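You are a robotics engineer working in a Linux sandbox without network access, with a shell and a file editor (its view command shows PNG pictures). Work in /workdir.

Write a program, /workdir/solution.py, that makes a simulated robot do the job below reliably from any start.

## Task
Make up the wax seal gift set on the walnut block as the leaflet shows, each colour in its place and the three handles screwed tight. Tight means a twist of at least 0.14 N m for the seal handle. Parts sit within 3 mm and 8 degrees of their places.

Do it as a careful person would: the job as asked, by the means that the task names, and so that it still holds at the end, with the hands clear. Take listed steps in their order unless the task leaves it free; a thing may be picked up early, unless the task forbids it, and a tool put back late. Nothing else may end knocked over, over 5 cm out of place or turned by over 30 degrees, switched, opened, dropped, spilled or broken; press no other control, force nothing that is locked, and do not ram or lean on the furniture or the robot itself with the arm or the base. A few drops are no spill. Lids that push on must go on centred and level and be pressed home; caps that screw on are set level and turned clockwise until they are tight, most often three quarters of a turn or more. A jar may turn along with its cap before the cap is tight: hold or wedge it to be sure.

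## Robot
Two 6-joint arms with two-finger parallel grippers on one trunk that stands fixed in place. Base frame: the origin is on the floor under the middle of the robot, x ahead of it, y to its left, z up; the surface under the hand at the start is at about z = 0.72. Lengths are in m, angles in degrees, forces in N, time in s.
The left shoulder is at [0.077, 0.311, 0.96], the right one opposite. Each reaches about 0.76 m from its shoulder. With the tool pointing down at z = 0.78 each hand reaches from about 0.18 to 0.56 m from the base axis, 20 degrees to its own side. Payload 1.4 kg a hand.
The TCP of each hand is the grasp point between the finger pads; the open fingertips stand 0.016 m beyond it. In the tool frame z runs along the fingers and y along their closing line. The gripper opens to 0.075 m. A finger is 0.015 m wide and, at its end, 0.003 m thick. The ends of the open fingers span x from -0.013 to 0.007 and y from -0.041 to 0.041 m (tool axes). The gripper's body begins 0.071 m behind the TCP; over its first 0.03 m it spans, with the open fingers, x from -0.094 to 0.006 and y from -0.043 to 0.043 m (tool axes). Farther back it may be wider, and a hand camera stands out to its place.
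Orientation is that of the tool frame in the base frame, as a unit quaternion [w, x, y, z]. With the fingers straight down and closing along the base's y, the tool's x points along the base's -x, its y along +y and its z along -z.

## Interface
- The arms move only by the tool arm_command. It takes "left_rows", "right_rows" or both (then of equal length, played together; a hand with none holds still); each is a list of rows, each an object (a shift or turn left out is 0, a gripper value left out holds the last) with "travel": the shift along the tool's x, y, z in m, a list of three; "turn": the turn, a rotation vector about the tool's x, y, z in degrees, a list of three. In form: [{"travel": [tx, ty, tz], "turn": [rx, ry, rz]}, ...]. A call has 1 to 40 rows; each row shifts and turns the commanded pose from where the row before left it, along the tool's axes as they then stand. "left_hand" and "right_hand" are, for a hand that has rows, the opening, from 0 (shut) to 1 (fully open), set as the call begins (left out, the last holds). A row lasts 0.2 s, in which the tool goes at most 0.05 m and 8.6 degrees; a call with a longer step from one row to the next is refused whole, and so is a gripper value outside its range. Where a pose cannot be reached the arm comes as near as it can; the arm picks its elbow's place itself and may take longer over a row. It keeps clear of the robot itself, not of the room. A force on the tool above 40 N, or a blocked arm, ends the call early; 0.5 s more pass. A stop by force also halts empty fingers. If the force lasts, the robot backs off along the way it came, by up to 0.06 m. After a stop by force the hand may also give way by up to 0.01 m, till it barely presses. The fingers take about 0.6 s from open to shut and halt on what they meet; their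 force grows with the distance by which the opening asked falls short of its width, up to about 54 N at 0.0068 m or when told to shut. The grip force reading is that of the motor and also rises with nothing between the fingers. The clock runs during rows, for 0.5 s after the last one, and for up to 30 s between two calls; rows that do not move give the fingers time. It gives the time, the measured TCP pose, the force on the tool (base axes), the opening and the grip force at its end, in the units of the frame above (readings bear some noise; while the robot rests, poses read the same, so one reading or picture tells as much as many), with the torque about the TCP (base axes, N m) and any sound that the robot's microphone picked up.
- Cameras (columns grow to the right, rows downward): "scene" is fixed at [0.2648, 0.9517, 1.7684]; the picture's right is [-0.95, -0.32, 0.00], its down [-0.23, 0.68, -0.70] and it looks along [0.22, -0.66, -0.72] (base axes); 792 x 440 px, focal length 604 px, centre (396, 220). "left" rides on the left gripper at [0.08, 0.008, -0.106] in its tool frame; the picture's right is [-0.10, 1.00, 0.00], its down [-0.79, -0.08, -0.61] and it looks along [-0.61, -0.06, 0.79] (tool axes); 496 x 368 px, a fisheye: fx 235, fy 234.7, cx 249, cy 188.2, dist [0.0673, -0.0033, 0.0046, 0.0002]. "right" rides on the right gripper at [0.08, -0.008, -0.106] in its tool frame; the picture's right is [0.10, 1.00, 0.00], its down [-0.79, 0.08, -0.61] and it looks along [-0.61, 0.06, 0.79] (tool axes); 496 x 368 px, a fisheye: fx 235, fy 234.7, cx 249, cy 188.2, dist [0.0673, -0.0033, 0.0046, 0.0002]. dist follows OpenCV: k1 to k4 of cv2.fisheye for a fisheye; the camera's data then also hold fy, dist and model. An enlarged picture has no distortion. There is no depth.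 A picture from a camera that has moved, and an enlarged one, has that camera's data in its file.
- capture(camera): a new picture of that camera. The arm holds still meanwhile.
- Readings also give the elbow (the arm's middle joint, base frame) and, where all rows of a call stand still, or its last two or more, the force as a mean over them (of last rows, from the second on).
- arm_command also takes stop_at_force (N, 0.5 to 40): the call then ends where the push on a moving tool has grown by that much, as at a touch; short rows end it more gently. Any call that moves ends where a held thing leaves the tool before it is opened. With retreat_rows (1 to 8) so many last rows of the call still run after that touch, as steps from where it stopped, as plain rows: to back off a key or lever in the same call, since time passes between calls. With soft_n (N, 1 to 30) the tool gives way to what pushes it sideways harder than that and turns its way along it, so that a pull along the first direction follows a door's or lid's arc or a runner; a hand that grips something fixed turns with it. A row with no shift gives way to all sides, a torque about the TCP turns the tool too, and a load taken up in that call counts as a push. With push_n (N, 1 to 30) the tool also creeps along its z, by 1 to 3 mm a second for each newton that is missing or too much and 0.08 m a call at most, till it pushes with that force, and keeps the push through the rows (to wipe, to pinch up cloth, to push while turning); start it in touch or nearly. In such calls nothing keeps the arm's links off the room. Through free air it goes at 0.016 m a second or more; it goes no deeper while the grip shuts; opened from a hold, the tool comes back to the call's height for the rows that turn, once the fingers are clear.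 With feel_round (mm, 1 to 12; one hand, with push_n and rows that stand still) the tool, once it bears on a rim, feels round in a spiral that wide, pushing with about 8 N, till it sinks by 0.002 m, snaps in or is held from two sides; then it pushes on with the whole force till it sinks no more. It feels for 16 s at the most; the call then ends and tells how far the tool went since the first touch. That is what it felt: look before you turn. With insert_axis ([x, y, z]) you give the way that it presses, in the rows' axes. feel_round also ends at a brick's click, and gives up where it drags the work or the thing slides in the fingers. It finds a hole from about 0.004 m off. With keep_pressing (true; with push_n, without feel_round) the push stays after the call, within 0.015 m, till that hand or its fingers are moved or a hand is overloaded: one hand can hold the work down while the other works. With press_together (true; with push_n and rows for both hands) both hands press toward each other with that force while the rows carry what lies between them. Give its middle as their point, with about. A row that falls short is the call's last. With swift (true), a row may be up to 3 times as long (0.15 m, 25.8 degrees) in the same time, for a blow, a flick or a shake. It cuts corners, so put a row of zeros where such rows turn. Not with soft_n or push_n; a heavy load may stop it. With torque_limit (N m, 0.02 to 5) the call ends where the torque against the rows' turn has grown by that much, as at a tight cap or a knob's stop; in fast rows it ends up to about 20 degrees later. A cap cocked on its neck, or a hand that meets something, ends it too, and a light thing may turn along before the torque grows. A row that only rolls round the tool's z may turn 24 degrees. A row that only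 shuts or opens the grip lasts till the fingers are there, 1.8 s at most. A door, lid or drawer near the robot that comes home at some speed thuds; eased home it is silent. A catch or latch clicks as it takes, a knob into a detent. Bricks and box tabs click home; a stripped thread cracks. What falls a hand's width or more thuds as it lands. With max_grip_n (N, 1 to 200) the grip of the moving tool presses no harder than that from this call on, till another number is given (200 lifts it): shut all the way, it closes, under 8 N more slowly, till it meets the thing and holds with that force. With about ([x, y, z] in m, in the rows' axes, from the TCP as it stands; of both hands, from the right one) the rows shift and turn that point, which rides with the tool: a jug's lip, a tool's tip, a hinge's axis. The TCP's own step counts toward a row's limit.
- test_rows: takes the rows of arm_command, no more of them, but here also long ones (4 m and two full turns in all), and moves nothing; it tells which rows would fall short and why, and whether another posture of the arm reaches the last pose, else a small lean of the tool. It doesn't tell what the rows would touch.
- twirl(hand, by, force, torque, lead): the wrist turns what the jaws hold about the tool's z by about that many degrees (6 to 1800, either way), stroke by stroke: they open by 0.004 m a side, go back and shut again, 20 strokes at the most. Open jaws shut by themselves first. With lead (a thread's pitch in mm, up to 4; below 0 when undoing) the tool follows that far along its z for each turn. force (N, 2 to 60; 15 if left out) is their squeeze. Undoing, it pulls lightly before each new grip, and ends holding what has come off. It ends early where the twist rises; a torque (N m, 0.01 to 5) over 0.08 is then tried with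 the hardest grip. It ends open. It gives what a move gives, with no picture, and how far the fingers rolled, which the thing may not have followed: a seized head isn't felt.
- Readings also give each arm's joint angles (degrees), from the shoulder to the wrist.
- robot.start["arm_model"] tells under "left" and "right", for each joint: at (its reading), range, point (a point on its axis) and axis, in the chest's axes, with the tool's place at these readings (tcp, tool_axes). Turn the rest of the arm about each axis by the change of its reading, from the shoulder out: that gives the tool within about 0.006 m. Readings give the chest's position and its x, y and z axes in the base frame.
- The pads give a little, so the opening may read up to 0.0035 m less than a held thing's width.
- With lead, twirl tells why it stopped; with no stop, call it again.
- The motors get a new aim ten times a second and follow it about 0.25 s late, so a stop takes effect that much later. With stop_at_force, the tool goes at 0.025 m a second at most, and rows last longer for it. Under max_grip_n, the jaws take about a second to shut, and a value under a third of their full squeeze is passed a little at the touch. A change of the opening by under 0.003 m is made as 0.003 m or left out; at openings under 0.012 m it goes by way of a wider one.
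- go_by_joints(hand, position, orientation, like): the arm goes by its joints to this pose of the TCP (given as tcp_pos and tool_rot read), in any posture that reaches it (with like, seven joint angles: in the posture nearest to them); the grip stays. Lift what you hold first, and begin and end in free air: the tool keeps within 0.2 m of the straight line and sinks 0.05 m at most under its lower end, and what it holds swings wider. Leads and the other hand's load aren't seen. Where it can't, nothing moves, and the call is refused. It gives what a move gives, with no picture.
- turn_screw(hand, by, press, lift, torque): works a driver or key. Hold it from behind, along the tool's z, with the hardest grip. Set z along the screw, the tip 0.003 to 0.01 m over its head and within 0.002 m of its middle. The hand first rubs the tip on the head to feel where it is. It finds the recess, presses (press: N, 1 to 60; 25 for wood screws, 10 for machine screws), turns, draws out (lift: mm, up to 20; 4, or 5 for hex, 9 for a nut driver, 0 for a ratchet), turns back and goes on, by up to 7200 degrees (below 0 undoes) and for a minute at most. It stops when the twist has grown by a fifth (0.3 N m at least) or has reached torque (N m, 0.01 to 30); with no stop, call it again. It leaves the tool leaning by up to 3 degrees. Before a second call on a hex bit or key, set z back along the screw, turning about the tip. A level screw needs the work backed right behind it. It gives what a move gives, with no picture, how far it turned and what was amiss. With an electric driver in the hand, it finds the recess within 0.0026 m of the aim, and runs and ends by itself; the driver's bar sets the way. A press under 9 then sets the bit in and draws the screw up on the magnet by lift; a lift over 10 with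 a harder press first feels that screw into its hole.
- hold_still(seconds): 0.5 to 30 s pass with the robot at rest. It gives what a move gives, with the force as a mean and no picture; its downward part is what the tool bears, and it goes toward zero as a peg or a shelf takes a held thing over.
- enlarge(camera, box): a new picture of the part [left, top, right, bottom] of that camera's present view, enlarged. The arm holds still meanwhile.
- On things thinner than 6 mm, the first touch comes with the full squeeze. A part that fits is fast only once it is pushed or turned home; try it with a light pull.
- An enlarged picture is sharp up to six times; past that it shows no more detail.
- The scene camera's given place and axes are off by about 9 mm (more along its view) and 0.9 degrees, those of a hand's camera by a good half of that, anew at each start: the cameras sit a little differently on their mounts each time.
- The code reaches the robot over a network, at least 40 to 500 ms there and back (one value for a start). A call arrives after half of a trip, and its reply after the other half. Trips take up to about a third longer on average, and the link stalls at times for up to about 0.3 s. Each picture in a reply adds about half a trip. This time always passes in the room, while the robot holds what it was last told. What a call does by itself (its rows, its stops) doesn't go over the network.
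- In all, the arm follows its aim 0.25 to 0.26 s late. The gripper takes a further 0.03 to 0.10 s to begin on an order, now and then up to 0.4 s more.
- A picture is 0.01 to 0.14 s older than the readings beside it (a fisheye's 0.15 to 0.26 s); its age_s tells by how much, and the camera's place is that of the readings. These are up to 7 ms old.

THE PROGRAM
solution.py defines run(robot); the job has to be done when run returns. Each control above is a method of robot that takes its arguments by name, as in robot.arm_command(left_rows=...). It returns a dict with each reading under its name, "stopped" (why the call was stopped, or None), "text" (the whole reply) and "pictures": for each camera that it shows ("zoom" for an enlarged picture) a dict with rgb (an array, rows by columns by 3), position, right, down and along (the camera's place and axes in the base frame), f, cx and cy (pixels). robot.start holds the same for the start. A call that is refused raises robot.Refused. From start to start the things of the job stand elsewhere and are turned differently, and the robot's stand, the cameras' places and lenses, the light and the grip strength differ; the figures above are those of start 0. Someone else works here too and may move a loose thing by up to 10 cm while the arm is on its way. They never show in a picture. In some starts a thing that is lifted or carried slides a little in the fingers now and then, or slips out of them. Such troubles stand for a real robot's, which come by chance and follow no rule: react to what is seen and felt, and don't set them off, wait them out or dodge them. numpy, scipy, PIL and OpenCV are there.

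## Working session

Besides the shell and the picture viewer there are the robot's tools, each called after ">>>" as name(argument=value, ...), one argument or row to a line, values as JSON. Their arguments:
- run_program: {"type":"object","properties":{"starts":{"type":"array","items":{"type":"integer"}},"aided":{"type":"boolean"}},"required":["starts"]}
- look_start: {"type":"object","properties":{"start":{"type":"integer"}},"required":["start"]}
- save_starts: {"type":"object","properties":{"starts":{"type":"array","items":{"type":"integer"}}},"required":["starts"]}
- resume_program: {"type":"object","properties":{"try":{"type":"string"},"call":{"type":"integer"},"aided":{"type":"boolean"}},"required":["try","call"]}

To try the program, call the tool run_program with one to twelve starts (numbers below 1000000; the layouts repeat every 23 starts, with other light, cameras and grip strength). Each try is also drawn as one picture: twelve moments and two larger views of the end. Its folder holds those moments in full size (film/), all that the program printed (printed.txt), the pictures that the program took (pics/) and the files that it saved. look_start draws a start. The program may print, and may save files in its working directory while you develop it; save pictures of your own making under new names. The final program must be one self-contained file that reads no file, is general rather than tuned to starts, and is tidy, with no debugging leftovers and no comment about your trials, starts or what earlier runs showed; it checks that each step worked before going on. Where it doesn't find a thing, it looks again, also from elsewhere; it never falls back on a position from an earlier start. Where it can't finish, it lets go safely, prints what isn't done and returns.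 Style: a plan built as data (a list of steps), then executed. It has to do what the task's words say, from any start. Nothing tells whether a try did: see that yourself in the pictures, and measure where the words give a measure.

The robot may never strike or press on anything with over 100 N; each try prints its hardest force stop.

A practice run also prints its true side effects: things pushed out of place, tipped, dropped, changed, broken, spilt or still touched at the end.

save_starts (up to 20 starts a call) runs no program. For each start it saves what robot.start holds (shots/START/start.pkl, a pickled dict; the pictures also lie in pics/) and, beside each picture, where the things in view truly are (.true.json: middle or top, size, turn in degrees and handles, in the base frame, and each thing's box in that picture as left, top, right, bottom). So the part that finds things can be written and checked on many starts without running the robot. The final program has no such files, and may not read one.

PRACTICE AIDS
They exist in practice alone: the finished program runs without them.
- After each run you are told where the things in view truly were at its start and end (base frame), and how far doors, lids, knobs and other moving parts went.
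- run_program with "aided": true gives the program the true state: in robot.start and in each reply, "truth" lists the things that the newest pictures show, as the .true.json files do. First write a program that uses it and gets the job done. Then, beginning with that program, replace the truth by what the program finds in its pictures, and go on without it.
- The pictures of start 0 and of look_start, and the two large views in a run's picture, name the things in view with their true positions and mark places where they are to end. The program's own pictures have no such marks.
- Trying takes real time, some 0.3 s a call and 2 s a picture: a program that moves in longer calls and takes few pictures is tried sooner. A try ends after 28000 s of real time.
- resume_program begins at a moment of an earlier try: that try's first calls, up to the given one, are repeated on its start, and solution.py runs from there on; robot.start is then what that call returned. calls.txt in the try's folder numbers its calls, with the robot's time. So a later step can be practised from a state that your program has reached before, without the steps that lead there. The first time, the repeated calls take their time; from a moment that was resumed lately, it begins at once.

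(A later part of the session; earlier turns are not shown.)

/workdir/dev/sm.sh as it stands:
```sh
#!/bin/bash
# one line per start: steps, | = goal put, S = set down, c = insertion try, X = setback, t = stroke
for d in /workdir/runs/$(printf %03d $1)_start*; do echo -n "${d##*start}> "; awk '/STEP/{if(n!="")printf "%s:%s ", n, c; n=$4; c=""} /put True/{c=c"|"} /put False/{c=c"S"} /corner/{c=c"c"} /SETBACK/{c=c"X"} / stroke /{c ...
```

>>> run_program(
  starts=[69,71,72,73,74,75,76,77,79,80],
  aided=true,
)

```text
start 69: the program ran to its end; ended at 1681 s after 932 calls; force stops 0; side effects: none; picture: runs/031_start69/film.png
truly, at the start (base frame, m): square seal die middle [0.613, -0.254, 0.741], turned 72.0 degrees; hexagonal seal die middle [0.413, -0.155, 0.741], turned 159.0 degrees; triangular seal die middle [0.627, -0.07, 0.741], turned -99.0 degrees; sealing wax stick middle [0.577, 0.241, 0.736], turned 92.0 degrees; sealing wax stick middle [0.608, 0.33, 0.736], turned 32.0 degrees; sealing wax stick middle [0.516, 0.423, 0.726], turned -143.0 degrees; sealing wax stick middle [0.456, 0.225, 0.736], turned -112.0 degrees; tea light middle [0.399, 0.154, 0.737], turned -70.0 degrees; seal handle middle [0.459, -0.295, 0.741], turned -10.0 degrees; seal handle middle [0.646, -0.311, 0.736], turned 4.0 degrees; seal handle middle [0.503, -0.213, 0.743], turned -177.0 degrees; walnut gift block middle [0.515, 0.025, 0.738], turned -90.0 degrees; seal set kit board middle [0.515, 0.025, 0.732], turned -90.0 degrees
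truly, at the end (base frame, m): square seal die middle [0.552, -0.016, 0.753], turned 87.0 degrees; hexagonal seal die middle [0.552, -0.076, 0.753], turned 85.0 degrees; triangular seal die middle [0.489, -0.016, 0.753], turned -92.0 degrees; sealing wax stick middle [0.517, 0.13, 0.748], turned 90.0 degrees; sealing wax stick middle [0.517, 0.1, 0.748], turned 90.0 degrees; sealing wax stick middle [0.517, 0.07, 0.748], turned 90.0 degrees; sealing wax stick middle [0.517, 0.039, 0.748], turned -90.0 degrees; tea light middle [0.48, -0.073, 0.749], turned -53.0 degrees; seal handle middle [0.552, -0.016, 0.795], turned 169.0 degrees; seal handle middle [0.552, -0.076, 0.795], turned -146.0 degrees; seal handle middle [0.484, -0.016, 0.795], turned -169.0 degrees; round stamp middle [0.46, -0.67, 0.736], turned -90.0 degrees; folded blue t-shirt middle [0.29, -0.747, 0.751], turned -89.0 degrees; folded blue t-shirt middle [0.294, -0.754, 0.73], turned -91.0 degrees

start 71: the program ran to its end; ended at 1880 s after 1001 calls; force stops 0; side effects: none; picture: runs/031_start71/film.png
truly, at the start (base frame, m): square seal die middle [0.562, -0.317, 0.732], turned 47.0 degrees; hexagonal seal die middle [0.378, 0.039, 0.732], turned 120.0 degrees; triangular seal die middle [0.404, -0.108, 0.741], turned -34.0 degrees; sealing wax stick middle [0.571, 0.436, 0.736], turned -179.0 degrees; sealing wax stick middle [0.522, 0.311, 0.736], turned -4.0 degrees; sealing wax stick middle [0.633, 0.368, 0.736], turned 178.0 degrees; sealing wax stick middle [0.595, 0.267, 0.736], turned 59.0 degrees; tea light middle [0.453, 0.321, 0.737], turned 14.0 degrees; seal handle middle [0.662, -0.19, 0.735], turned 126.0 degrees; seal handle middle [0.648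, -0.296, 0.738], turned -75.0 degrees; seal handle middle [0.441, -0.217, 0.741], turned -113.0 degrees; folded blue t-shirt middle [0.29, -0.697, 0.751], turned -89.0 degrees; round stamp middle [0.46, -0.62, 0.736], turned -90.0 degrees; folded blue t-shirt middle [0.294, -0.704, 0.73], turned -91.0 degrees
truly, at the end (base frame, m): square seal die middle [0.552, 0.034, 0.753], turned 87.0 degrees; hexagonal seal die middle [0.552, -0.026, 0.753], turned 25.0 degrees; triangular seal die middle [0.489, 0.034, 0.753], turned -92.0 degrees; sealing wax stick middle [0.517, 0.179, 0.748], turned 90.0 degrees; sealing wax stick middle [0.517, 0.15, 0.748], turned -90.0 degrees; sealing wax stick middle [0.517, 0.12, 0.748], turned -90.0 degrees; sealing wax stick middle [0.517, 0.09, 0.748], turned 90.0 degrees; tea light middle [0.48, -0.024, 0.749], turned -127.0 degrees; seal handle middle [0.552, 0.034, 0.795], turned 111.0 degrees; seal handle middle [0.552, -0.026, 0.795], turned -101.0 degrees; seal handle middle [0.484, 0.034, 0.795], turned -72.0 degrees; round stamp middle [0.46, -0.62, 0.736], turned -90.0 degrees; folded blue t-shirt middle [0.29, -0.697, 0.751], turned -89.0 degrees; folded blue t-shirt middle [0.294, -0.704, 0.73], turned -91.0 degrees
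Setback on the way to the blue stick in slot 3: the fingers have missed the blue stick
Setback on the way to the blue stick in slot 3: the blue stick is not seen the same way twice
Setback on the way to the blue stick in slot 3: the blue stick is not seen the same way twice
Setback on the way to the blue stick in slot 3: there is no way to grip the blue stick
Setback on the way to the blue stick in slot 3: the fingers have missed the blue stick

start 72: the program ran to its end; ended at 2257 s after 1022 calls; force stops 0; side effects: none; picture: runs/031_start72/film.png
truly, at the start (base frame, m): square seal die middle [0.618, -0.188, 0.741], turned -130.0 degrees; hexagonal seal die middle [0.601, -0.094, 0.741], turned 22.0 degrees; triangular seal die middle [0.368, -0.106, 0.727], turned 95.0 degrees; sealing wax stick middle [0.469, 0.367, 0.736], turned -108.0 degrees; sealing wax stick middle [0.43, 0.508, 0.734], turned -180.0 degrees; sealing wax stick middle [0.384, 0.171, 0.726], turned 4.0 degrees; sealing wax stick middle [0.583, 0.437, 0.736], turned -166.0 degrees; tea light middle [0.561, 0.337, 0.737], turned 34.0 degrees; seal handle middle [0.394, -0.239, 0.739], turned -143.0 degrees; seal handle middle [0.48, -0.11, 0.741], turned -91.0 degrees; seal handle middle [0.66, 0.041, 0.734], turned -43.0 degrees; walnut gift block middle [0.515, 0.125, 0.738], turned -90.0 degrees; seal set kit board middle [0.515, 0.125, 0.732], turned -90.0 degrees
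truly, at the end (base frame, m): square seal die middle [0.553, 0.084, 0.753], turned -93.0 degrees; hexagonal seal die middle [0.553, 0.024, 0.753], turned 25.0 degrees; triangular seal die middle [0.482, 0.08, 0.753], turned 148.0 degrees; sealing wax stick middle [0.517, 0.23, 0.748], turned -90.0 degrees; sealing wax stick middle [0.518, 0.2, 0.748], turned 90.0 degrees; sealing wax stick middle [0.517, 0.17, 0.748], turned 90.0 degrees; sealing wax stick middle [0.518, 0.14, 0.748], turned 90.0 degrees; tea light middle [0.481, 0.026, 0.749], turned -17.0 degrees; seal handle middle [0.553, 0.084, 0.795], turned -139.0 degrees; seal handle middle [0.553, 0.024, 0.795], turned -80.0 degrees; seal handle middle [0.485, 0.084, 0.795], turned -134.0 degrees; folded blue t-shirt middle [0.29, -0.647, 0.751], turned -89.0 degrees; round stamp middle [0.46, -0.57, 0.736], turned -90.0 degrees; folded blue t-shirt middle [0.294, -0.654, 0.73], turned -91.0 degrees

start 73: the program ran to its end; ended at 1833 s after 967 calls; force stops 0; side effects: none; picture: runs/031_start73/film.png
truly, at the start (base frame, m): square seal die middle [0.482, -0.426, 0.741], turned 67.0 degrees; hexagonal seal die middle [0.446, -0.282, 0.741], turned 125.0 degrees; triangular seal die middle [0.377, -0.157, 0.732], turned 87.0 degrees; sealing wax stick middle [0.371, 0.113, 0.726], turned -5.0 degrees; sealing wax stick middle [0.49, 0.132, 0.736], turned 83.0 degrees; sealing wax stick middle [0.627, 0.231, 0.736], turned -16.0 degrees; sealing wax stick middle [0.427, 0.31, 0.727], turned 95.0 degrees; tea light middle [0.531, 0.318, 0.728], turned -30.0 degrees; seal handle middle [0.663, -0.263, 0.732], turned 16.0 degrees; seal handle middle [0.289, -0.133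, 0.732], turned 43.0 degrees; seal handle middle [0.54, -0.317, 0.747], turned -76.0 degrees; folded blue t-shirt middle [0.29, -0.847, 0.751], turned -89.0 degrees; round stamp middle [0.46, -0.77, 0.736], turned -90.0 degrees; folded blue t-shirt middle [0.294, -0.854, 0.73], turned -91.0 degrees
truly, at the end (base frame, m): square seal die middle [0.552, -0.114, 0.753], turned 87.0 degrees; hexagonal seal die middle [0.552, -0.174, 0.753], turned -154.0 degrees; triangular seal die middle [0.482, -0.11, 0.753], turned 28.0 degrees; sealing wax stick middle [0.516, 0.031, 0.748], turned -90.0 degrees; sealing wax stick middle [0.517, 0.001, 0.748], turned 90.0 degrees; sealing wax stick middle [0.517, -0.029, 0.748], turned -90.0 degrees; sealing wax stick middle [0.517, -0.06, 0.748], turned 90.0 degrees; tea light middle [0.479, -0.172, 0.749], turned 172.0 degrees; seal handle middle [0.552, -0.114, 0.795], turned -159.0 degrees; seal handle middle [0.552, -0.174, 0.795], turned -174.0 degrees; seal handle middle [0.484, -0.114, 0.795], turned 35.0 degrees; round stamp middle [0.46, -0.77, 0.736], turned -90.0 degrees; folded blue t-shirt middle [0.29, -0.847, 0.751], turned -89.0 degrees
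truly, parts that move: embossing roller carrier plate slides from 0 (shut) to 250 (open) mm: 0 at the start, 0 to 0 on the way, 0 at the end
Setback on the way to the teal handle tight on the square die: the teal handle has slipped

start 74: the program ran to its end; ended at 1956 s after 934 calls; force stops 0; side effects: none; picture: runs/031_start74/film.png
truly, at the start (base frame, m): square seal die middle [0.628, -0.286, 0.741], turned -38.0 degrees; hexagonal seal die middle [0.614, -0.364, 0.741], turned -111.0 degrees; triangular seal die middle [0.509, -0.332, 0.741], turned 164.0 degrees; sealing wax stick middle [0.46, 0.315, 0.727], turned -84.0 degrees; sealing wax stick middle [0.594, 0.301, 0.735], turned -53.0 degrees; sealing wax stick middle [0.426, 0.079, 0.736], turned -87.0 degrees; sealing wax stick middle [0.492, 0.213, 0.736], turned -29.0 degrees; tea light middle [0.376, 0.186, 0.728], turned -57.0 degrees; seal handle middle [0.602, -0.296, 0.741], turned -161.0 degrees; seal handle middle [0.389, -0.306, 0.738], turned 119.0 degrees; seal handle middle [0.464, -0.417, 0.741], turned -104.0 degrees; embossing roller carrier plate middle [0.66, 0.715, 0.865], slid to 0.0 (shut 0.0, open 0.25); folded blue t-shirt middle [0.29, -0.847, 0.751], turned -89.0 degrees; round stamp middle [0.46, -0.77, 0.736], turned -90.0 degrees; folded blue t-shirt middle [0.294, -0.854, 0.73], turned -91.0 degrees
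truly, at the end (base frame, m): square seal die middle [0.552, -0.114, 0.753], turned -3.0 degrees; hexagonal seal die middle [0.552, -0.174, 0.753], turned -95.0 degrees; triangular seal die middle [0.489, -0.114, 0.753], turned -92.0 degrees; sealing wax stick middle [0.517, 0.031, 0.748], turned -90.0 degrees; sealing wax stick middle [0.517, 0.002, 0.748], turned -90.0 degrees; sealing wax stick middle [0.517, -0.029, 0.748], turned -90.0 degrees; sealing wax stick middle [0.516, -0.059, 0.748], turned -90.0 degrees; tea light middle [0.48, -0.172, 0.749], turned 154.0 degrees; seal handle middle [0.552, -0.114, 0.795], turned -18.0 degrees; seal handle middle [0.552, -0.174, 0.795], turned -138.0 degrees; seal handle middle [0.484, -0.114, 0.795], turned -116.0 degrees; round stamp middle [0.46, -0.77, 0.736], turned -90.0 degrees
truly, parts that move: embossing roller carrier plate slides from 0 (shut) to 250 (open) mm: 0 at the start, 0 to 0 on the way, 0 at the end
Setback on the way to the red stick in slot 1: the red stick has slipped

start 75: the program ran to its end; ended at 2059 s after 1113 calls; force stops 0; side effects: none; picture: runs/031_start75/film.png
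truly, at the start (base frame, m): square seal die middle [0.513, -0.353, 0.739], turned -141.0 degrees; hexagonal seal die middle [0.596, -0.356, 0.738], turned -116.0 degrees; triangular seal die middle [0.656, -0.207, 0.727], turned -77.0 degrees; sealing wax stick middle [0.625, 0.2, 0.736], turned 172.0 degrees; sealing wax stick middle [0.506, 0.247, 0.736], turned 10.0 degrees; sealing wax stick middle [0.379, 0.382, 0.727], turned 161.0 degrees; sealing wax stick middle [0.563, 0.359, 0.736], turned -124.0 degrees; tea light middle [0.58, 0.215, 0.737], turned 88.0 degrees; seal handle middle [0.394, -0.238, 0.739], turned -115.0 degrees; seal handle middle [0.507, -0.274, 0.741], turned 15.0 degrees; seal handle middle [0.537, -0.174, 0.745], turned -159.0 degrees; folded blue t-shirt middle [0.29, -0.747, 0.751], turned -89.0 degrees; round stamp middle [0.46, -0.67, 0.736], turned -90.0 degrees; folded blue t-shirt middle [0.294, -0.754, 0.73], turned -91.0 degrees; embossing roller carrier plate middle [0.66, 0.815, 0.865], slid to 0.0 (shut 0.0, open 0.25)
truly, at the end (base frame, m): square seal die middle [0.553, -0.014, 0.753], turned 87.0 degrees; hexagonal seal die middle [0.553, -0.074, 0.753], turned -35.0 degrees; triangular seal die middle [0.49, -0.014, 0.753], turned -92.0 degrees; sealing wax stick middle [0.518, 0.131, 0.748], turned 90.0 degrees; sealing wax stick middle [0.518, 0.102, 0.748], turned 90.0 degrees; sealing wax stick middle [0.516, 0.072, 0.748], turned 90.0 degrees; sealing wax stick middle [0.517, 0.042, 0.748], turned -90.0 degrees; tea light middle [0.482, -0.072, 0.749], turned 74.0 degrees; seal handle middle [0.553, -0.014, 0.795], turned -150.0 degrees; seal handle middle [0.553, -0.074, 0.795], turned 157.0 degrees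; seal handle middle [0.485, -0.014, 0.795], turned -121.0 degrees; round stamp middle [0.46, -0.67, 0.736], turned -90.0 degrees; folded blue t-shirt middle [0.29, -0.747, 0.751], turned -89.0 degrees; folded blue t-shirt middle [0.294, -0.754, 0.73], turned -91.0 degrees
truly, parts that move: embossing roller carrier plate slides from 0 (shut) to 250 (open) mm: 0 at the start, 0 to 0 on the way, 0 at the end
Setback on the way to the blue stick in slot 3: the fingers have missed the blue stick
Setback on the way to the purple stick in slot 4: the purple stick has slipped
Setback on the way to the square die in the square pocket: the square die has slipped
Setback on the way to the triangular die in the triangular pocket: the fingers have missed the triangular die
Setback on the way to the pink handle tight on the hexagonal die: the pink handle has slipped

start 76: the program ran to its end; ended at 1740 s after 992 calls; force stops 0; side effects: none; picture: runs/031_start76/film.png
truly, at the start (base frame, m): square seal die middle [0.388, -0.412, 0.732], turned 141.0 degrees; hexagonal seal die middle [0.514, -0.41, 0.737], turned -96.0 degrees; triangular seal die middle [0.442, -0.383, 0.741], turned 69.0 degrees; sealing wax stick middle [0.436, 0.245, 0.736], turned 50.0 degrees; sealing wax stick middle [0.378, 0.114, 0.726], turned 1.0 degrees; sealing wax stick middle [0.447, 0.354, 0.735], turned 36.0 degrees; sealing wax stick middle [0.396, -0.032, 0.736], turned 150.0 degrees; tea light middle [0.603, 0.331, 0.737], turned 147.0 degrees; seal handle middle [0.638, -0.282, 0.738], turned 88.0 degrees; seal handle middle [0.645, -0.118, 0.736], turned 19.0 degrees; seal handle middle [0.561, -0.452, 0.732], turned -160.0 degrees; folded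 blue t-shirt middle [0.29, -0.797, 0.751], turned -89.0 degrees; folded blue t-shirt middle [0.294, -0.804, 0.73], turned -91.0 degrees; round stamp middle [0.46, -0.72, 0.736], turned -90.0 degrees
truly, at the end (base frame, m): square seal die middle [0.552, -0.064, 0.753], turned -93.0 degrees; hexagonal seal die middle [0.552, -0.124, 0.753], turned -35.0 degrees; triangular seal die middle [0.482, -0.06, 0.753], turned 28.0 degrees; sealing wax stick middle [0.515, 0.081, 0.748], turned 90.0 degrees; sealing wax stick middle [0.516, 0.051, 0.748], turned 90.0 degrees; sealing wax stick middle [0.517, 0.021, 0.748], turned 90.0 degrees; sealing wax stick middle [0.517, -0.009, 0.748], turned 90.0 degrees; tea light middle [0.48, -0.123, 0.749], turned 142.0 degrees; seal handle middle [0.552, -0.064, 0.795], turned 166.0 degrees; seal handle middle [0.552, -0.124, 0.795], turned 137.0 degrees; seal handle middle [0.484, -0.064, 0.795], turned -82.0 degrees; round stamp middle [0.46, -0.72, 0.736], turned -90.0 degrees; folded blue t-shirt middle [0.29, -0.797, 0.751], turned -89.0 degrees; folded blue t-shirt middle [0.294, -0.804, 0.73], turned -91.0 degrees
Setback on the way to the green stick in slot 2: the fingers have missed the green stick
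Setback on the way to the yellow handle tight on the triangular die: the yellow handle does not show on its die

start 77: the program ran to its end; ended at 1623 s after 848 calls; force stops 0; side effects: none; picture: runs/031_start77/film.png
truly, at the start (base frame, m): square seal die middle [0.423, -0.366, 0.732], turned 38.0 degrees; hexagonal seal die middle [0.648, -0.039, 0.737], turned 97.0 degrees; triangular seal die middle [0.628, 0.113, 0.741], turned -83.0 degrees; sealing wax stick middle [0.418, 0.303, 0.736], turned 85.0 degrees; sealing wax stick middle [0.513, 0.272, 0.736], turned -176.0 degrees; sealing wax stick middle [0.5, 0.367, 0.736], turned 134.0 degrees; sealing wax stick middle [0.375, 0.395, 0.727], turned 163.0 degrees; tea light middle [0.604, 0.264, 0.737], turned -147.0 degrees; seal handle middle [0.419, -0.274, 0.741], turned -138.0 degrees; seal handle middle [0.43, -0.22, 0.741], turned -111.0 degrees; seal handle middle [0.529, -0.27, 0.743], turned -154.0 degrees; walnut gift block middle [0.515, 0.025, 0.738], turned -90.0 degrees; seal set kit board middle [0.515, 0.025, 0.732], turned -90.0 degrees
truly, at the end (base frame, m): square seal die middle [0.552, -0.014, 0.753], turned 177.0 degrees; hexagonal seal die middle [0.552, -0.074, 0.753], turned 86.0 degrees; triangular seal die middle [0.489, -0.014, 0.753], turned -92.0 degrees; sealing wax stick middle [0.517, 0.132, 0.748], turned 90.0 degrees; sealing wax stick middle [0.516, 0.101, 0.748], turned -90.0 degrees; sealing wax stick middle [0.517, 0.072, 0.748], turned 90.0 degrees; sealing wax stick middle [0.517, 0.041, 0.748], turned 90.0 degrees; tea light middle [0.481, -0.072, 0.749], turned 157.0 degrees; seal handle middle [0.552, -0.014,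 0.795], turned -100.0 degrees; seal handle middle [0.552, -0.074, 0.795], turned -105.0 degrees; seal handle middle [0.484, -0.014, 0.795], turned 144.0 degrees; round stamp middle [0.46, -0.67, 0.736], turned -90.0 degrees; folded blue t-shirt middle [0.29, -0.747, 0.751], turned -89.0 degrees; folded blue t-shirt middle [0.294, -0.754, 0.73], turned -91.0 degrees

start 79: the program ran to its end; ended at 1647 s after 933 calls; force stops 0; side effects: none; picture: runs/031_start79/film.png
truly, at the start (base frame, m): square seal die middle [0.397, -0.039, 0.741], turned 130.0 degrees; hexagonal seal die middle [0.378, -0.215, 0.732], turned 137.0 degrees; triangular seal die middle [0.447, -0.245, 0.741], turned -139.0 degrees; sealing wax stick middle [0.465, 0.415, 0.736], turned -85.0 degrees; sealing wax stick middle [0.494, 0.328, 0.736], turned -104.0 degrees; sealing wax stick middle [0.381, 0.345, 0.734], turned 67.0 degrees; sealing wax stick middle [0.375, 0.219, 0.734], turned -105.0 degrees; tea light middle [0.507, 0.493, 0.737], turned -117.0 degrees; seal handle middle [0.588, -0.309, 0.732], turned 123.0 degrees; seal handle middle [0.714, -0.033, 0.732], turned -99.0 degrees; seal handle middle [0.387, 0.081, 0.736], turned 143.0 degrees; walnut gift block middle [0.515, 0.125, 0.738], turned -90.0 degrees; folded blue t-shirt middle [0.29, -0.647, 0.751], turned -89.0 degrees; seal set kit board middle [0.515, 0.125, 0.732], turned -90.0 degrees; folded blue t-shirt middle [0.294, -0.654, 0.73], turned -91.0 degrees; round stamp middle [0.46, -0.57, 0.736], turned -90.0 degrees
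truly, at the end (base frame, m): square seal die middle [0.552, 0.085, 0.753], turned 177.0 degrees; hexagonal seal die middle [0.552, 0.025, 0.753], turned 85.0 degrees; triangular seal die middle [0.482, 0.081, 0.753], turned 148.0 degrees; sealing wax stick middle [0.516, 0.23, 0.748], turned -90.0 degrees; sealing wax stick middle [0.517, 0.2, 0.748], turned -90.0 degrees; sealing wax stick middle [0.517, 0.169, 0.748], turned 90.0 degrees; sealing wax stick middle [0.517, 0.14, 0.748], turned -90.0 degrees; tea light middle [0.481, 0.027, 0.749], turned 154.0 degrees; seal handle middle [0.552, 0.085, 0.795], turned 118.0 degrees; seal handle middle [0.552, 0.025, 0.795], turned 36.0 degrees; seal handle middle [0.484, 0.085, 0.795], turned 110.0 degrees; folded blue t-shirt middle [0.29, -0.647, 0.751], turned -89.0 degrees; folded blue t-shirt middle [0.294, -0.654, 0.73], turned -91.0 degrees; round stamp middle [0.46, -0.57, 0.736], turned -90.0 degrees; walnut gift block middle [0.516, 0.125, 0.738], turned -90.0 degrees
Setback on the way to the pink handle tight on the hexagonal die: the pink handle does not show on its die
Setback on the way to the pink handle tight on the hexagonal die: the pink handle does not show on its die

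start 80: the program ran to its end; ended at 1829 s after 1028 calls; force stops 0; side effects: none; picture: runs/031_start80/film.png
truly, at the start (base frame, m): square seal die middle [0.459, 0.029, 0.741], turned 2.0 degrees; hexagonal seal die middle [0.511, -0.04, 0.741], turned 149.0 degrees; triangular seal die middle [0.431, 0.129, 0.737], turned -119.0 degrees; sealing wax stick middle [0.426, 0.361, 0.726], turned 154.0 degrees; sealing wax stick middle [0.547, 0.32, 0.736], turned 79.0 degrees; sealing wax stick middle [0.559, 0.513, 0.734], turned -1.0 degrees; sealing wax stick middle [0.644, 0.502, 0.735], turned -139.0 degrees; tea light middle [0.504, 0.504, 0.734], turned 125.0 degrees; seal handle middle [0.562, -0.168, 0.741], turned 9.0 degrees; seal handle middle [0.427, -0.268, 0.732], turned -129.0 degrees; seal handle middle [0.73, -0.101, 0.732], turned 48.0 degrees; folded blue t-shirt middle [0.34, -0.647, 0.751], turned -89.0 degrees; round stamp middle [0.51, -0.57, 0.736], turned -90.0 degrees; folded blue t-shirt middle [0.344, -0.654, 0.73], turned -91.0 degrees; walnut gift block middle [0.565, 0.125, 0.738], turned -90.0 degrees; seal set kit board middle [0.565, 0.125, 0.732], turned -90.0 degrees
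truly, at the end (base frame, m): square seal die middle [0.603, 0.084, 0.753], turned 87.0 degrees; hexagonal seal die middle [0.603, 0.024, 0.753], turned 145.0 degrees; triangular seal die middle [0.54, 0.084, 0.753], turned -92.0 degrees; sealing wax stick middle [0.568, 0.228, 0.748], turned -90.0 degrees; sealing wax stick middle [0.567, 0.2, 0.748], turned 90.0 degrees; sealing wax stick middle [0.568, 0.169, 0.748], turned -90.0 degrees; sealing wax stick middle [0.567, 0.14, 0.748], turned -90.0 degrees; tea light middle [0.531, 0.025, 0.749], turned -4.0 degrees; seal handle middle [0.603, 0.084, 0.795], turned -144.0 degrees; seal handle middle [0.603, 0.024, 0.795], turned 66.0 degrees; seal handle middle [0.535, 0.084, 0.795], turned 132.0 degrees; folded blue t-shirt middle [0.34, -0.647, 0.751], turned -89.0 degrees; folded blue t-shirt middle [0.344, -0.654, 0.73], turned -91.0 degrees; round stamp middle [0.51, -0.57, 0.736], turned -90.0 degrees
truly, parts that move: embossing roller carrier plate slides from 0 (shut) to 250 (open) mm: 0 at the start, 0 to 0 on the way, 0 at the end
Setback on the way to the purple stick in slot 4: the fingers have missed the purple stick
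```

```bash
cd /workdir/dev; ./sm.sh 31; awk '/STEP 4/{p=1} /STEP 5/{p=0} p' /workdir/runs/031_start71/trace.txt | grep -v "loc q\|anchor" | cut -c1-190 | head -90
```

```text
69> 2:|c 3:|c 4:S|cc 5:|c 7:|c 8:|c 9:|c 10:|c 13:|cT 14:S|ccT 15:S|cccT [932 1681 END cpu 113 rss 322]
71> 2:|c 3:|c 4:X 4:X 4:X 4:X 4:X 4:S|c 5:|c 7:|c 8:|c 9:|c 10:|c 13:S|ccT 14:|cT 15:|cT [1001 1880 END cpu 204 rss 322]
72> 2:|c 3:|c 4:S|c 5:|c 7:|c 8:|c 9:|cc 10:S|c 12:S 13:S|ccT 14:S|cT 15:|cT [1022 2257 END cpu 166 rss 319]
73> 2:S|c 3:|c 4:SS|c 5:|cc 7:S|c 8:|c 9:|c 10:|c 13:SX 13:|cT 14:S|cT 15:|ccT [967 1832 END cpu 133 rss 313]
74> 2:X 2:|c 3:|c 4:|c 5:|cc 7:S|c 8:|c 9:|c 10:|c 13:S|cT 14:|cT 15:|ccT [934 1955 END cpu 109 rss 323]
75> 2:|ccc 3:|c 4:X 4:|cc 5:X 5:S|cc 7:|cc 8:|X 8:S|c 9:|cccc 10:X 10:S|c 13:S|cT 14:XX 14:|cT 15:S|ccT [1113 2059 END cpu 155 rss 306]
76> 2:|c 3:X 3:S|c 4:|c 5:|cc 7:|c 8:|c 9:|c 10:|c 13:S|cT 14:S|cT 15:S|cTX 15:|cT [992 1740 END cpu 142 rss 301]
77> 2:|c 3:|c 4:|c 5:|c 7:|c 8:|c 9:S|c 10:|c 13:|ccT 14:|cT 15:|cT [848 1622 END cpu 109 rss 306]
79> 2:|c 3:|c 4:|cc 5:|c 7:|c 8:|c 9:|c 10:|cc 12:S 13:S|cT 14:|cccTX 14:TX 14:T 15:|cT [933 1648 END cpu 115 rss 320]
80> 2:S|cc 3:|c 4:|c 5:X 5:|c 7:|cc 8:|c 9:|c 10:|c 12:S 13:S|ccccT 14:S|cT 15:|ccT [1028 1829 END cpu 132 rss 299]
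126  221 STEP 4 the blue stick in slot 3 cpu 58
129  226    see blue stic 0.80 [122 296 -11] t1 TRUE[-4 -3 -1] t0
129  226  take left  cost 5.2 w13 open25 lean29 roll25 skew24 room34
133  233    see blue stic 0.55 [121 299 -10] t1 TRUE[-3 -6 -2] t0; hexagonal 0.17 [223 442 -14] t90; yellow ha 0.16 [260 490 -47] t108; triangula 0.15 [249 495 -15] t0
133  233  take left  cost 2.5 w13 open25 lean28 roll25 skew24 room35
138  246   shut w0.0 g23.8 F [-0.8, -0.6, 0.2]
138  246 SETBACK the fingers have missed the blue stick
138  246 RECOVER 
141  250 STEP 4 the blue stick in slot 3 cpu 65
144  255    see blue stic 0.49 [136 294 -21] t92 TRUE[-4 -2 -1] t90
144  255  take left  cost 8.7 w15 open27 lean22 roll-22 skew24 room21
147  263    see blue stic 0.56 [135 293 -21] t91 TRUE[-3 -1 -1] t90
147  263  take left  cost 11.0 w15 open27 lean28 roll-23 skew24 room18
150  266    see blue stic 0.52 [135 294 -21] t91 TRUE[-3 -2 -1] t90; purple st 0.39 [ 79 182 -11] t1; triangula 0.19 [231 190 -17] t87
150  266  RAKE left cost 18.6 n11 lean56 room25 at [164.8 294.2 -21.3]
154  287    see blue stic 0.41 [139 295 -23] t88 TRUE[-7 -3  1] t90
154  287  take left  cost 8.5 w15 open27 lean26 roll-26 skew24 room26
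158  301    see blue stic 0.61 [135 293 -21] t91 TRUE[-3 -1 -1] t90
158  301  RAKE left cost 19.0 n10 lean56 room25 at [164.7 293.  -21.4]
162  318    see blue stic 0.53 [130 291 -16] t42 TRUE[ 2  1 -6] t90
162  318  take left  cost 8.6 w15 open27 lean27 roll24 skew24 room33
165  324    see blue stic 0.66 [135 295 -21] t90 TRUE[-3 -3 -1] t90; triangula 0.15 [267 408 -18] t91
165  324 SETBACK the blue stick is not seen the same way twice
165  324 RECOVER 
168  332 STEP 4 the blue stick in slot 3 cpu 85
171  337    see blue stic 0.56 [136 297 -21] t88 TRUE[-4 -5 -1] t90
171  337  take left  cost 8.4 w15 open27 lean26 roll-26 skew24 room28
174  350    see blue stic 0.62 [135 294 -21] t90 TRUE[-3 -2 -1] t90
174  350  take left  cost 13.0 w15 open27 lean37 roll24 skew24 room29
178  364    see blue stic 0.61 [134 298 -21] t91 TRUE[-2 -6 -1] t90
178  364  take left  cost 12.8 w15 open27 lean23 roll23 skew24 room12
181  369    see blue stic 0.65 [135 297 -21] t90 TRUE[-3 -5 -1] t90
181  369  take left  cost 9.7 w15 open27 lean27 roll-24 skew24 room23
186  385    see blue stic 0.54 [135 293 -21] t91 TRUE[-3 -1 -1] t90; square di 0.23 [247 177 -16] t90
186  385  take left  cost 10.1 w15 open27 lean23 roll-23 skew24 room25
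189  393    see blue stic 0.55 [135 294 -21] t91 TRUE[-3 -2 -1] t90
189  393  take left  cost 13.0 w15 open27 lean37 roll23 skew24 room28
193  406    see blue stic 0.60 [135 296 -21] t91 TRUE[-3 -4 -1] t90
193  406 SETBACK the blue stick is not seen the same way twice
193  406 RECOVER 
197  412 STEP 4 the blue stick in slot 3 cpu 107
200  417    see blue stic 0.51 [135 297 -20] t4 TRUE[-3 -5 -2] t90
200  417  take left  cost 8.4 w13 open25 lean40 roll28 skew24 room32
203  428    see blue stic 0.51 [133 293 -17] t3 TRUE[-1 -1 -5] t90
203  428  take left  cost 8.3 w13 open25 lean28 roll26 skew24 room31
206  434    see blue stic 0.65 [135 297 -21] t90 TRUE[-3 -5 -1] t90; triangula 0.16 [228 379 -18] t90; triangula 0.17 [209 396  -8] t44
206  434  take left  cost 10.1 w15 open27 lean28 roll24 skew24 room26
209  444    see blue stic 0.65 [135 298 -21] t90 TRUE[-3 -6 -1] t90
209  444  RAKE left cost 18.6 n11 lean56 room28 at [164.8 298.  -20.8]
212  451    see blue stic 0.46 [133 297 -20] t89 TRUE[-1 -5 -2] t90
212  451  take left  cost inf w13 open27 lean88 roll-88 skew0 room-478
212  451 SETBACK there is no way to grip the blue stick
212  451 RECOVER 
215  459 STEP 4 the blue stick in slot 3 cpu 130
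218  466    see blue stic 0.52 [134 295 -20] t4 TRUE[-2 -3 -2] t90
218  466  take left  cost 8.3 w13 open25 lean31 roll28 skew24 room36
221  474    see blue stic 0.54 [133 296 -17] t3 TRUE[-1 -4 -5] t90; triangula 0.16 [211 402  -8] t41; yellow ha 0.15 [253 417 -15] t83
221  474  take left  cost 8.1 w13 open25 lean28 roll25 skew24 room29
226  488   shut w0.0 g33.2 F [-3.2, -0.4, 0.6]
226  488 SETBACK the fingers have missed the blue stick
226  488 RECOVER 
229  492 STEP 4 the blue stick in slot 3 cpu 138
232  498    see blue stic 0.74 [148 294 -21] t88 TRUE[-6 -2 -1] t90
232  498  take left  cost 6.0 w15 open27 lean30 roll26 skew24 room25
235  505    see blue stic 0.63 [145 298 -21] t90 TRUE[-3 -6 -1] t90; yellow ha 0.16 [211 254 -14] t82; yellow ha 0.19 [249 418 -15] t82
235  505  take left  cost 4.4 w15 open27 lean28 roll24 skew24 room23
240  516   shut w14.8 g16.4 F [2.8, 0.5, 2.4]
242  519   lag [ 0.6 -0.1 -3.5]
243  519    fit blue stick q0.63 at [130.8 297.2  17.5] t68.9 moved [0.4 2.8 0.4] [-0.1 -2.4 -0.9] TRUE[-4 -5 -2] t75
243  519  put False [-213.6  193.4   -8.8] r[148.   26.1   7. ]
246  527    fit blue stick q0.74 at [-213.8  191.3   34.9] t153.3 moved [3.1 1.2 0.4] [-0.6 -0.6  0.8] TRUE[1 0 0] t154
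250  533   pressed [-0.7  2.1  3.9] [ 0.9  0.8 -0.2] F [-0.8, -0.1, 2.9] M [0.06, -0.05, 0.01] w14.6
256  542    see blue stic 0.83 [-213  192  -20] t1 TRUE[ 2 -2  0] t180
256  542  take left  cost 1.1 w13 open27 lean15 roll1 skew0 room20
259  546    see blue stic 0.76 [-211  192  -21] t1 TRUE[ 0 -2  1] t180
259  546  take left  cost -0.3 w13 open27 lean16 roll1 skew0 room19
264  553   shut w12.2 g16.8 F [-0.4, -0.1, 1.1]
266  555   lag [ 0.3 -0.2 -1.1]
267  555    fit blue stick q0.86 at [-212.7  190.1   18. ] t1.2 moved [0.4 1.7 0.2] [ 0.2  0.3 -1.7] TRUE[ 2  0 -3] t180
267  555  put True [ 0.  45.  -6.8] r[0. 0. 0.]
271  562    fit blue stick q0.83 at [-0.6 46.7 27. ] t0.4 moved [-0.2  0.2 -0.2] [-0.3  0.1  0.3] TRUE[ 1  0 -2] t179
274  565   lag [0.2 0.7 1.5]
275  565    fit blue stick q0.83 at [ 0.4 45.9  5.7] t0.2 moved [-0.   0.1 -0. ] [-0.2  0.1  0.3] TRUE[ 1  0 -1] t179
277  568   pressed [-0.3  0.5  3.2] [ 0.1 -0.2  0.3] F [0.1, -0.9, 3.4] M [-0.03, -0.02, 0.01] w12.0
278  568    fit blue stick q0.89 at [-0.1 45.3 -6.2] t0.4 moved [-0.4  0.5 -0.4] [ 0.4 -0.  -0.1] TRUE[ 1  0 -1] t180
278  568   corner 0.8
282  572    fit blue stick q0.82 at [ 0.3 45.5 -5.9] t0.4 moved [ 0.2  0.3 -0.2] [0.3 0.4 0.9] TRUE[ 1  0 -2] t180
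282  572  sits blue stick True 1.0
```

```bash
cd /workdir/runs; for d in 025_* 030_* 031_*; do awk -v d=$d '/ see /{s=$0} / take /{t=$0; n=s} /shut w/&&t!=""{k=$0; getline; r=($0~/missed/)?"MISS":"ok"; if(r=="ok"){for(i=0;i<3;i++){if($0~/slipped/)r="SLIP"; if($0~/ fit /)break; getline}}; print r, d, t, "|", k, "|", substr(n,13,60); t=""}' $d/trace.txt; done > /tmp/grips.txt; wc -l /tmp/grips.txt; grep -v "^ok" /tmp/grips.txt | sed -E 's/ +/ /g; s/F \[[^]]*\]//' | cut -c1-200; echo; grep "^ok" /tmp/grips.txt | grep -v "skew0" | sed -E 's/ +/ /g; s/F \[[^]]*\]//' | cut -c1-200
```

```text
453 /tmp/grips.txt
MISS 025_start10 535 983 take left MAKESHIFT cost 24.4 w27 open39 lean58 roll-54 skew0 room7 | 542 1004 shut w0.0 g32.3  | see pink hand 0.74 [ 216 -168 -15] t84 TRUE[-5 9 -1] t84
MISS 025_start2 133 238 take left cost 3.3 w13 open25 lean38 roll25 skew24 room29 | 138 246 shut w0.0 g29.6  | see blue stic 0.60 [121 295 -10] t1 TRUE[-3 -2 -2] t0
MISS 025_start2 148 263 take left cost 3.9 w13 open25 lean27 roll25 skew24 room24 | 154 272 shut w0.0 g31.3  | see blue stic 0.55 [137 292 -17] t3 TRUE[-2 1 -5] t90
MISS 025_start3 499 1029 take left cost -0.9 w8 open17 lean26 roll3 skew0 room27 | 504 1043 shut w0.0 g14.8  | see teal hand 0.21 [165 -85 -16] t83; teal hand 0.28 [168 -9
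MISS 025_start6 274 463 take right cost -1.3 w8 open17 lean16 roll-11 skew0 room48 | 279 471 shut w0.0 g11.7  | see hexagonal 0.62 [ 70 -385 -10] t30 TRUE[10 5 0] t32
SLIP 025_start7 142 248 take left cost 24.0 w15 open21 lean14 roll-0 skew0 room28 | 147 256 shut w14.2 g17.1  | see green sti 0.71 [-137 136 -21] t90 TRUE[ 0 3 -1] t90; 
MISS 025_start7 284 447 take right cost -1.2 w8 open17 lean29 roll0 skew0 room38 | 289 457 shut w0.0 g26.3  | see teal hand 0.18 [ 103 -283 -2] t101; square di 0.71 [-1
SLIP 030_start1 485 845 take right cost 0.8 w27 open49 lean35 roll-2 skew0 room15 | 490 853 shut w25.6 g36.8  | see pink hand 0.77 [-146 -306 -13] t95 TRUE[ 7 0 -1] t94; 
SLIP 030_start10 384 623 take right cost -0.8 w27 open49 lean30 roll0 skew0 room45 | 389 630 shut w25.5 g32.5  | see teal hand 0.55 [ 66 -442 -18] t84 TRUE[7 8 2] t83
SLIP 030_start7 521 896 take right MAKESHIFT cost 7.9 w27 open33 lean44 roll-44 skew0 room26 | 527 905 shut w25.2 g38.1  | see pink hand 0.76 [129 -97 -12] t96 TRUE[1 4 0] t96
MISS 031_start71 133 233 take left cost 2.5 w13 open25 lean28 roll25 skew24 room35 | 138 246 shut w0.0 g23.8  | see blue stic 0.55 [121 299 -10] t1 TRUE[-3 -6 -2] t0; hexag
MISS 031_start71 221 474 take left cost 8.1 w13 open25 lean28 roll25 skew24 room29 | 226 488 shut w0.0 g33.2  | see blue stic 0.54 [133 296 -17] t3 TRUE[-1 -4 -5] t90; tria
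SLIP 031_start74 73 176 take left cost 0.2 w13 open27 lean15 roll1 skew0 room45 | 78 187 shut w11.8 g20.3  | see red stick 0.78 [-60 392 -21] t1 TRUE[ 5 -2 0] t0; green
MISS 031_start75 144 259 take left cost -0.0 w13 open27 lean16 roll1 skew0 room37 | 149 266 shut w1.1 g0.1  | see blue stic 0.77 [-139 359 -21] t1 TRUE[ 3 -2 0] t0
SLIP 031_start75 193 324 take left cost -1.0 w13 open27 lean29 roll-1 skew0 room52 | 199 333 shut w12.2 g19.1  | see purple st 0.86 [ 45 339 -11] t1 TRUE[ 3 -5 -1] t0; tea l
MISS 031_start75 437 724 take right cost 3.6 w16 open28 lean28 roll23 skew24 room31 | 442 732 shut w0.0 g2.1  | see triangula 0.38 [ 133 -234 -12] t91
SLIP 031_start75 705 1270 take right cost -0.5 w27 open49 lean33 roll-0 skew0 room37 | 710 1278 shut w25.5 g34.1  | see pink hand 0.76 [ -15 -304 -9] t84 TRUE[8 5 2] t83
MISS 031_start76 99 176 take left cost 1.2 w15 open29 lean4 roll-2 skew0 room28 | 105 185 shut w0.0 g8.7  | see green sti 0.61 [-138 135 -21] t88 TRUE[ 1 4 -1] t90
MISS 031_start80 188 281 take left cost 3.8 w13 open25 lean41 roll-16 skew24 room17 | 193 289 shut w16.1 g16.6  | see purple st 0.73 [ 81 379 -12] t11 TRUE[-2 -2 -1] t12

ok 025_start11 178 310 take left cost 0.8 w13 open22 lean25 roll12 skew12 room51 | 183 318 shut w13.3 g16.2  | see blue stic 0.64 [ -9 394 -14] t7 TRUE[ 3 -6 0] t8; purpl
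ok 025_start11 213 360 take left cost 3.4 w13 open25 lean42 roll-16 skew24 room26 | 218 368 shut w12.2 g17.4  | see purple st 0.79 [ 79 379 -12] t12 TRUE[ 0 -2 -1] t12
ok 025_start2 73 159 take left cost 1.0 w13 open22 lean20 roll13 skew12 room39 | 79 168 shut w13.0 g17.0  | see red stick 0.65 [ 60 367 -11] t1 TRUE[-4 -6 -1] t0; blue 
ok 025_start2 164 291 take left cost 28.2 w15 open27 lean28 roll24 skew24 room17 | 169 299 shut w14.9 g16.7  | see blue stic 0.66 [146 299 -21] t90 TRUE[-4 -5 -1] t90
ok 025_start3 130 292 take left cost 25.6 w15 open24 lean19 roll-12 skew12 room21 | 135 303 shut w14.0 g19.5  | see blue stic 0.77 [-131 45 -21] t90 TRUE[ 0 1 -1] t90
ok 025_start3 184 394 take left cost 1.3 w13 open22 lean19 roll12 skew12 room28 | 190 406 shut w13.0 g15.1  | see purple st 0.68 [ 67 315 -11] t0 TRUE[ 1 -3 -1] t0
ok 025_start3 513 1064 take left cost 14.8 w16 open28 lean42 roll-5 skew24 room19 | 518 1079 shut w15.8 g35.2  | see pink hand 0.58 [ -36 -237 -7] t84; teal hand 0.68 [126
ok 025_start3 537 1121 take left cost 12.9 w16 open25 lean19 roll-15 skew12 room9 | 542 1136 shut w15.5 g32.1  | see teal hand 0.74 [-127 13 -8] t79 TRUE[2 1 1] t81; squ
ok 025_start6 73 168 take left cost 4.0 w13 open25 lean28 roll-23 skew24 room27 | 78 177 shut w13.3 g16.4  | see red stick 0.50 [110 177 -12] t1 TRUE[ 0 -2 0] t0; tea l
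ok 025_start6 368 625 take right cost 10.4 w16 open28 lean27 roll23 skew24 room32 | 373 634 shut w14.8 g36.9  | see triangula 0.34 [ 133 -230 -12] t91
ok 030_start25 72 139 take left cost 0.3 w13 open22 lean20 roll13 skew12 room39 | 78 147 shut w13.1 g16.2  | see red stick 0.66 [ 59 367 -10] t1 TRUE[-3 -6 -2] t0; blue 
ok 030_start25 130 213 take left cost 2.6 w13 open25 lean38 roll24 skew24 room29 | 135 220 shut w14.6 g15.8  | see blue stic 0.63 [120 296 -11] t0 TRUE[-2 -3 -1] t0
ok 030_start3 125 265 take left cost 3.0 w15 open24 lean19 roll-12 skew12 room21 | 130 276 shut w14.0 g18.5  | see blue stic 0.77 [-131 45 -21] t90 TRUE[ 0 1 -1] t90
ok 030_start3 184 377 take left cost 0.5 w13 open22 lean19 roll12 skew12 room28 | 190 388 shut w13.0 g20.2  | see purple st 0.67 [ 68 314 -11] t0 TRUE[ 0 -2 -1] t0
ok 030_start34 195 304 take left cost 2.7 w13 open25 lean42 roll-16 skew24 room26 | 200 311 shut w12.2 g17.7  | see purple st 0.77 [ 81 380 -12] t11 TRUE[-2 -3 -1] t12
ok 030_start4 207 366 take left cost 1.3 w13 open22 lean32 roll11 skew12 room18 | 213 375 shut w12.6 g16.1  | see blue stic 0.58 [105 306 -12] t1 TRUE[7 0 0] t0
ok 030_start4 1037 1869 ! right  right hand out of reach, approached as far as the arm can: row 1 (row 1: the arm can't take that pose from this posture; short by 0.0 m and 3.0 degrees) | 1041 1878 sh
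ok 030_start9 100 179 take left cost 0.4 w13 open22 lean20 roll0 skew12 room29 | 105 188 shut w12.1 g22.2  | see green sti 0.60 [-132 182 -14] t13 TRUE[-1 -8 0] t13; 
ok 031_start71 75 157 take left cost 0.3 w13 open22 lean20 roll13 skew12 room40 | 80 165 shut w13.0 g16.0  | see red stick 0.69 [ 59 368 -11] t1 TRUE[-3 -7 -1] t0; blue 
ok 031_start71 235 505 take left cost 4.4 w15 open27 lean28 roll24 skew24 room23 | 240 516 shut w14.8 g16.4  | see blue stic 0.63 [145 298 -21] t90 TRUE[-3 -6 -1] t90; yel
ok 031_start72 181 391 take left cost 0.5 w13 open22 lean20 roll13 skew12 room29 | 187 402 shut w13.2 g19.9  | see purple st 0.62 [ 69 315 -11] t1 TRUE[-1 -3 -1] t0; tea l
ok 031_start73 160 304 take left cost 0.7 w13 open22 lean32 roll13 skew12 room23 | 165 312 shut w13.4 g16.0  | see blue stic 0.56 [108 306 -12] t1 TRUE[4 0 0] t0
ok 031_start73 773 1467 ! right  right hand out of reach, approached as far as the arm can: row 1 (row 1: the arm can't take that pose from this posture; short by 0.0 m and 3.0 degrees) | 777 1476 shu
ok 031_start75 76 157 take left cost 3.3 w13 open25 lean27 roll24 skew24 room29 | 81 165 shut w12.9 g16.7  | see red stick 0.66 [108 174 -12] t1 TRUE[2 1 0] t0; tea ligh
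ok 031_start75 452 753 take right cost 3.7 w16 open28 lean28 roll24 skew24 room26 | 458 762 shut w15.2 g32.8  | see triangula 0.54 [ 149 -238 -18] t90 TRUE[ 4 3 -3] t90
ok 031_start80 160 243 take left cost 0.7 w13 open22 lean25 roll12 skew12 room43 | 165 251 shut w12.1 g18.1  | see blue stic 0.64 [ -7 395 -14] t7 TRUE[ 1 -7 0] t8; purpl
ok 031_start80 203 305 take left cost 2.7 w13 open25 lean41 roll-16 skew24 room27 | 208 312 shut w12.3 g18.0  | see purple st 0.76 [ 81 380 -13] t11 TRUE[-2 -2 0] t12; tea
```

```bash
cd /workdir/runs; f() { grep -v "loc q\|anchor" $1/trace.txt | awk -v a=$2 -v b=$3 '$1>=a&&$1<=b' | cut -c1-${4:-150}; echo; }; f 031_start75 141 162; f 031_start76 96 120; f 031_start76 785 830 170
```

```text
141  253    see blue stic 0.76 [-141  359  -21] t0 TRUE[ 5 -2  0] t0
141  253  take left  cost 0.2 w13 open27 lean15 roll-0 skew0 room38
144  259    see blue stic 0.77 [-139  359  -21] t1 TRUE[ 3 -2  0] t0
144  259  take left  cost -0.0 w13 open27 lean16 roll1 skew0 room37
149  266   shut w1.1 g0.1 F [0.5, -0.3, 1.5]
149  266 SETBACK the fingers have missed the blue stick
149  266 RECOVER 
153  271 STEP 4 the blue stick in slot 3 cpu 48
156  276    see blue stic 0.77 [-139  358  -21] t1 TRUE[ 5 -2  0] t0
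156  276  take left  cost 0.7 w13 open27 lean15 roll-0 skew0 room36
160  282    see blue stic 0.77 [-136  357  -20] t2 TRUE[ 2 -1 -1] t0
160  282  take left  cost -0.7 w13 open27 lean16 roll1 skew0 room34

 96  170    see green sti 0.60 [-139  138  -20] t83 TRUE[ 2  1 -2] t90
 96  170  take left  cost 1.7 w15 open29 lean7 roll-7 skew0 room21
 99  176    see green sti 0.61 [-138  135  -21] t88 TRUE[ 1  4 -1] t90
 99  176  take left  cost 1.2 w15 open29 lean4 roll-2 skew0 room28
105  185   shut w0.0 g8.7 F [0.2, 0.1, 0.4]
105  185 SETBACK the fingers have missed the green stick
105  185 RECOVER 
108  188 STEP 3 the green stick in slot 2 cpu 42
111  193    see green sti 0.60 [-141  140  -22] t90 TRUE[ 3 -1  0] t90
111  193  take left  cost 1.5 w15 open29 lean30 roll0 skew0 room27
114  200    see green sti 0.63 [-138  138  -21] t90 TRUE[ 0  1 -1] t90; purple st 0.60 [-119   -8  -11] t0 TRUE[ 0  1 -1] t0
114  200  take left  cost 0.6 w15 open29 lean30 roll0 skew0 room28
119  207   shut w14.0 g16.2 F [-0.4, 1.0, 2.1]

787 1380    fit yellow handle q0.13 at [-28.7 -40.4  15.1] t4.5 moved [-1.7 -4.2 -0.1] [0.5 0.7 0.8] TRUE[69  0 -5] t0
787 1380  sits yellow handle False 0.9
790 1384    fit yellow handle q0.13 at [-37.4 -40.   12.5] t4.3 moved [0.1 4.3 0.2] [-2.6 -0.1 -1.8] TRUE[72  1 -3] t0
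790 1384  sits yellow handle False 0.9
793 1389    fit yellow handle q0.14 at [-32.6 -40.2  15.3] t2.7 moved [2.4 1.2 0.1] [ 0.2 -1.7  1. ] TRUE[69  3 -6] t0
793 1389  sits yellow handle False 0.9
797 1394    fit triangular die q0.65 at [-32.  -40.3  -5.1] t1.8 moved [-1.1 -1.4 -0.1] [-0.3 -0.   1.7] TRUE[-1  5 -2] t0
797 1394  sits triangular die True 1.4
800 1397    see yellow ha 0.67 [-88 -72   3] t110 TRUE[0 1 0] t109
800 1397  take left  cost 1.9 w27 open49 lean35 roll0 skew0 room16
806 1411    see yellow ha 0.70 [-88 -72   3] t110 TRUE[0 1 0] t109
806 1411  take left  cost 0.4 w27 open49 lean35 roll0 skew0 room16
812 1419   shut w25.5 g32.7 F [-0.2, -0.4, 0.3]
814 1421   lag [-0.9  0.3 -4.6]
815 1421    fit yellow handle q0.54 at [-52.6 -69.6  54.7] t110.0 moved [ 0.2 -0.2 -0.1] [ 1.3 -0.1 -1.2] TRUE[0 1 0] t109
815 1421    fit yellow handle q0.53 at [-52.6 -69.6  54.7] t110.0 moved [ 0.3 -0.3 -0.1] [ 1.3 -0.1 -1.2] TRUE[0 1 0] t109
815 1421  put True [-32.  -40.   14.2] r[  -0.   -0. -150.]
819 1435    fit yellow handle q0.61 at [-29.2 -36.   39.9] t3.0 moved [ 1.4 -2.6  1.8] [ 0.6  0.4 -0. ] TRUE[1 1 1] t3
821 1439   lag [0.2 0.7 1.3]
822 1439    fit yellow handle q0.59 at [-31.6 -39.   23.1] t0.4 moved [-0.   0.2  0. ] [ 0.3  0.1 -0.4] TRUE[0 0 0] t1
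825 1442   pressed [ 0.8 -0.3  3.7] [ 0.2 -0.6  0.3] F [-0.7, 2.8, 0.5] M [0.01, -0.05, 0.01] w25.5
826 1442    fit yellow handle q0.57 at [-31.  -40.2  15.9] t1.0 moved [-0.1 -0.1  0.7] [-0.1 -0.1  0.2] TRUE[2 0 1] t1
826 1442   corner 1.8
830 1447  stroke right 156 lean10
```

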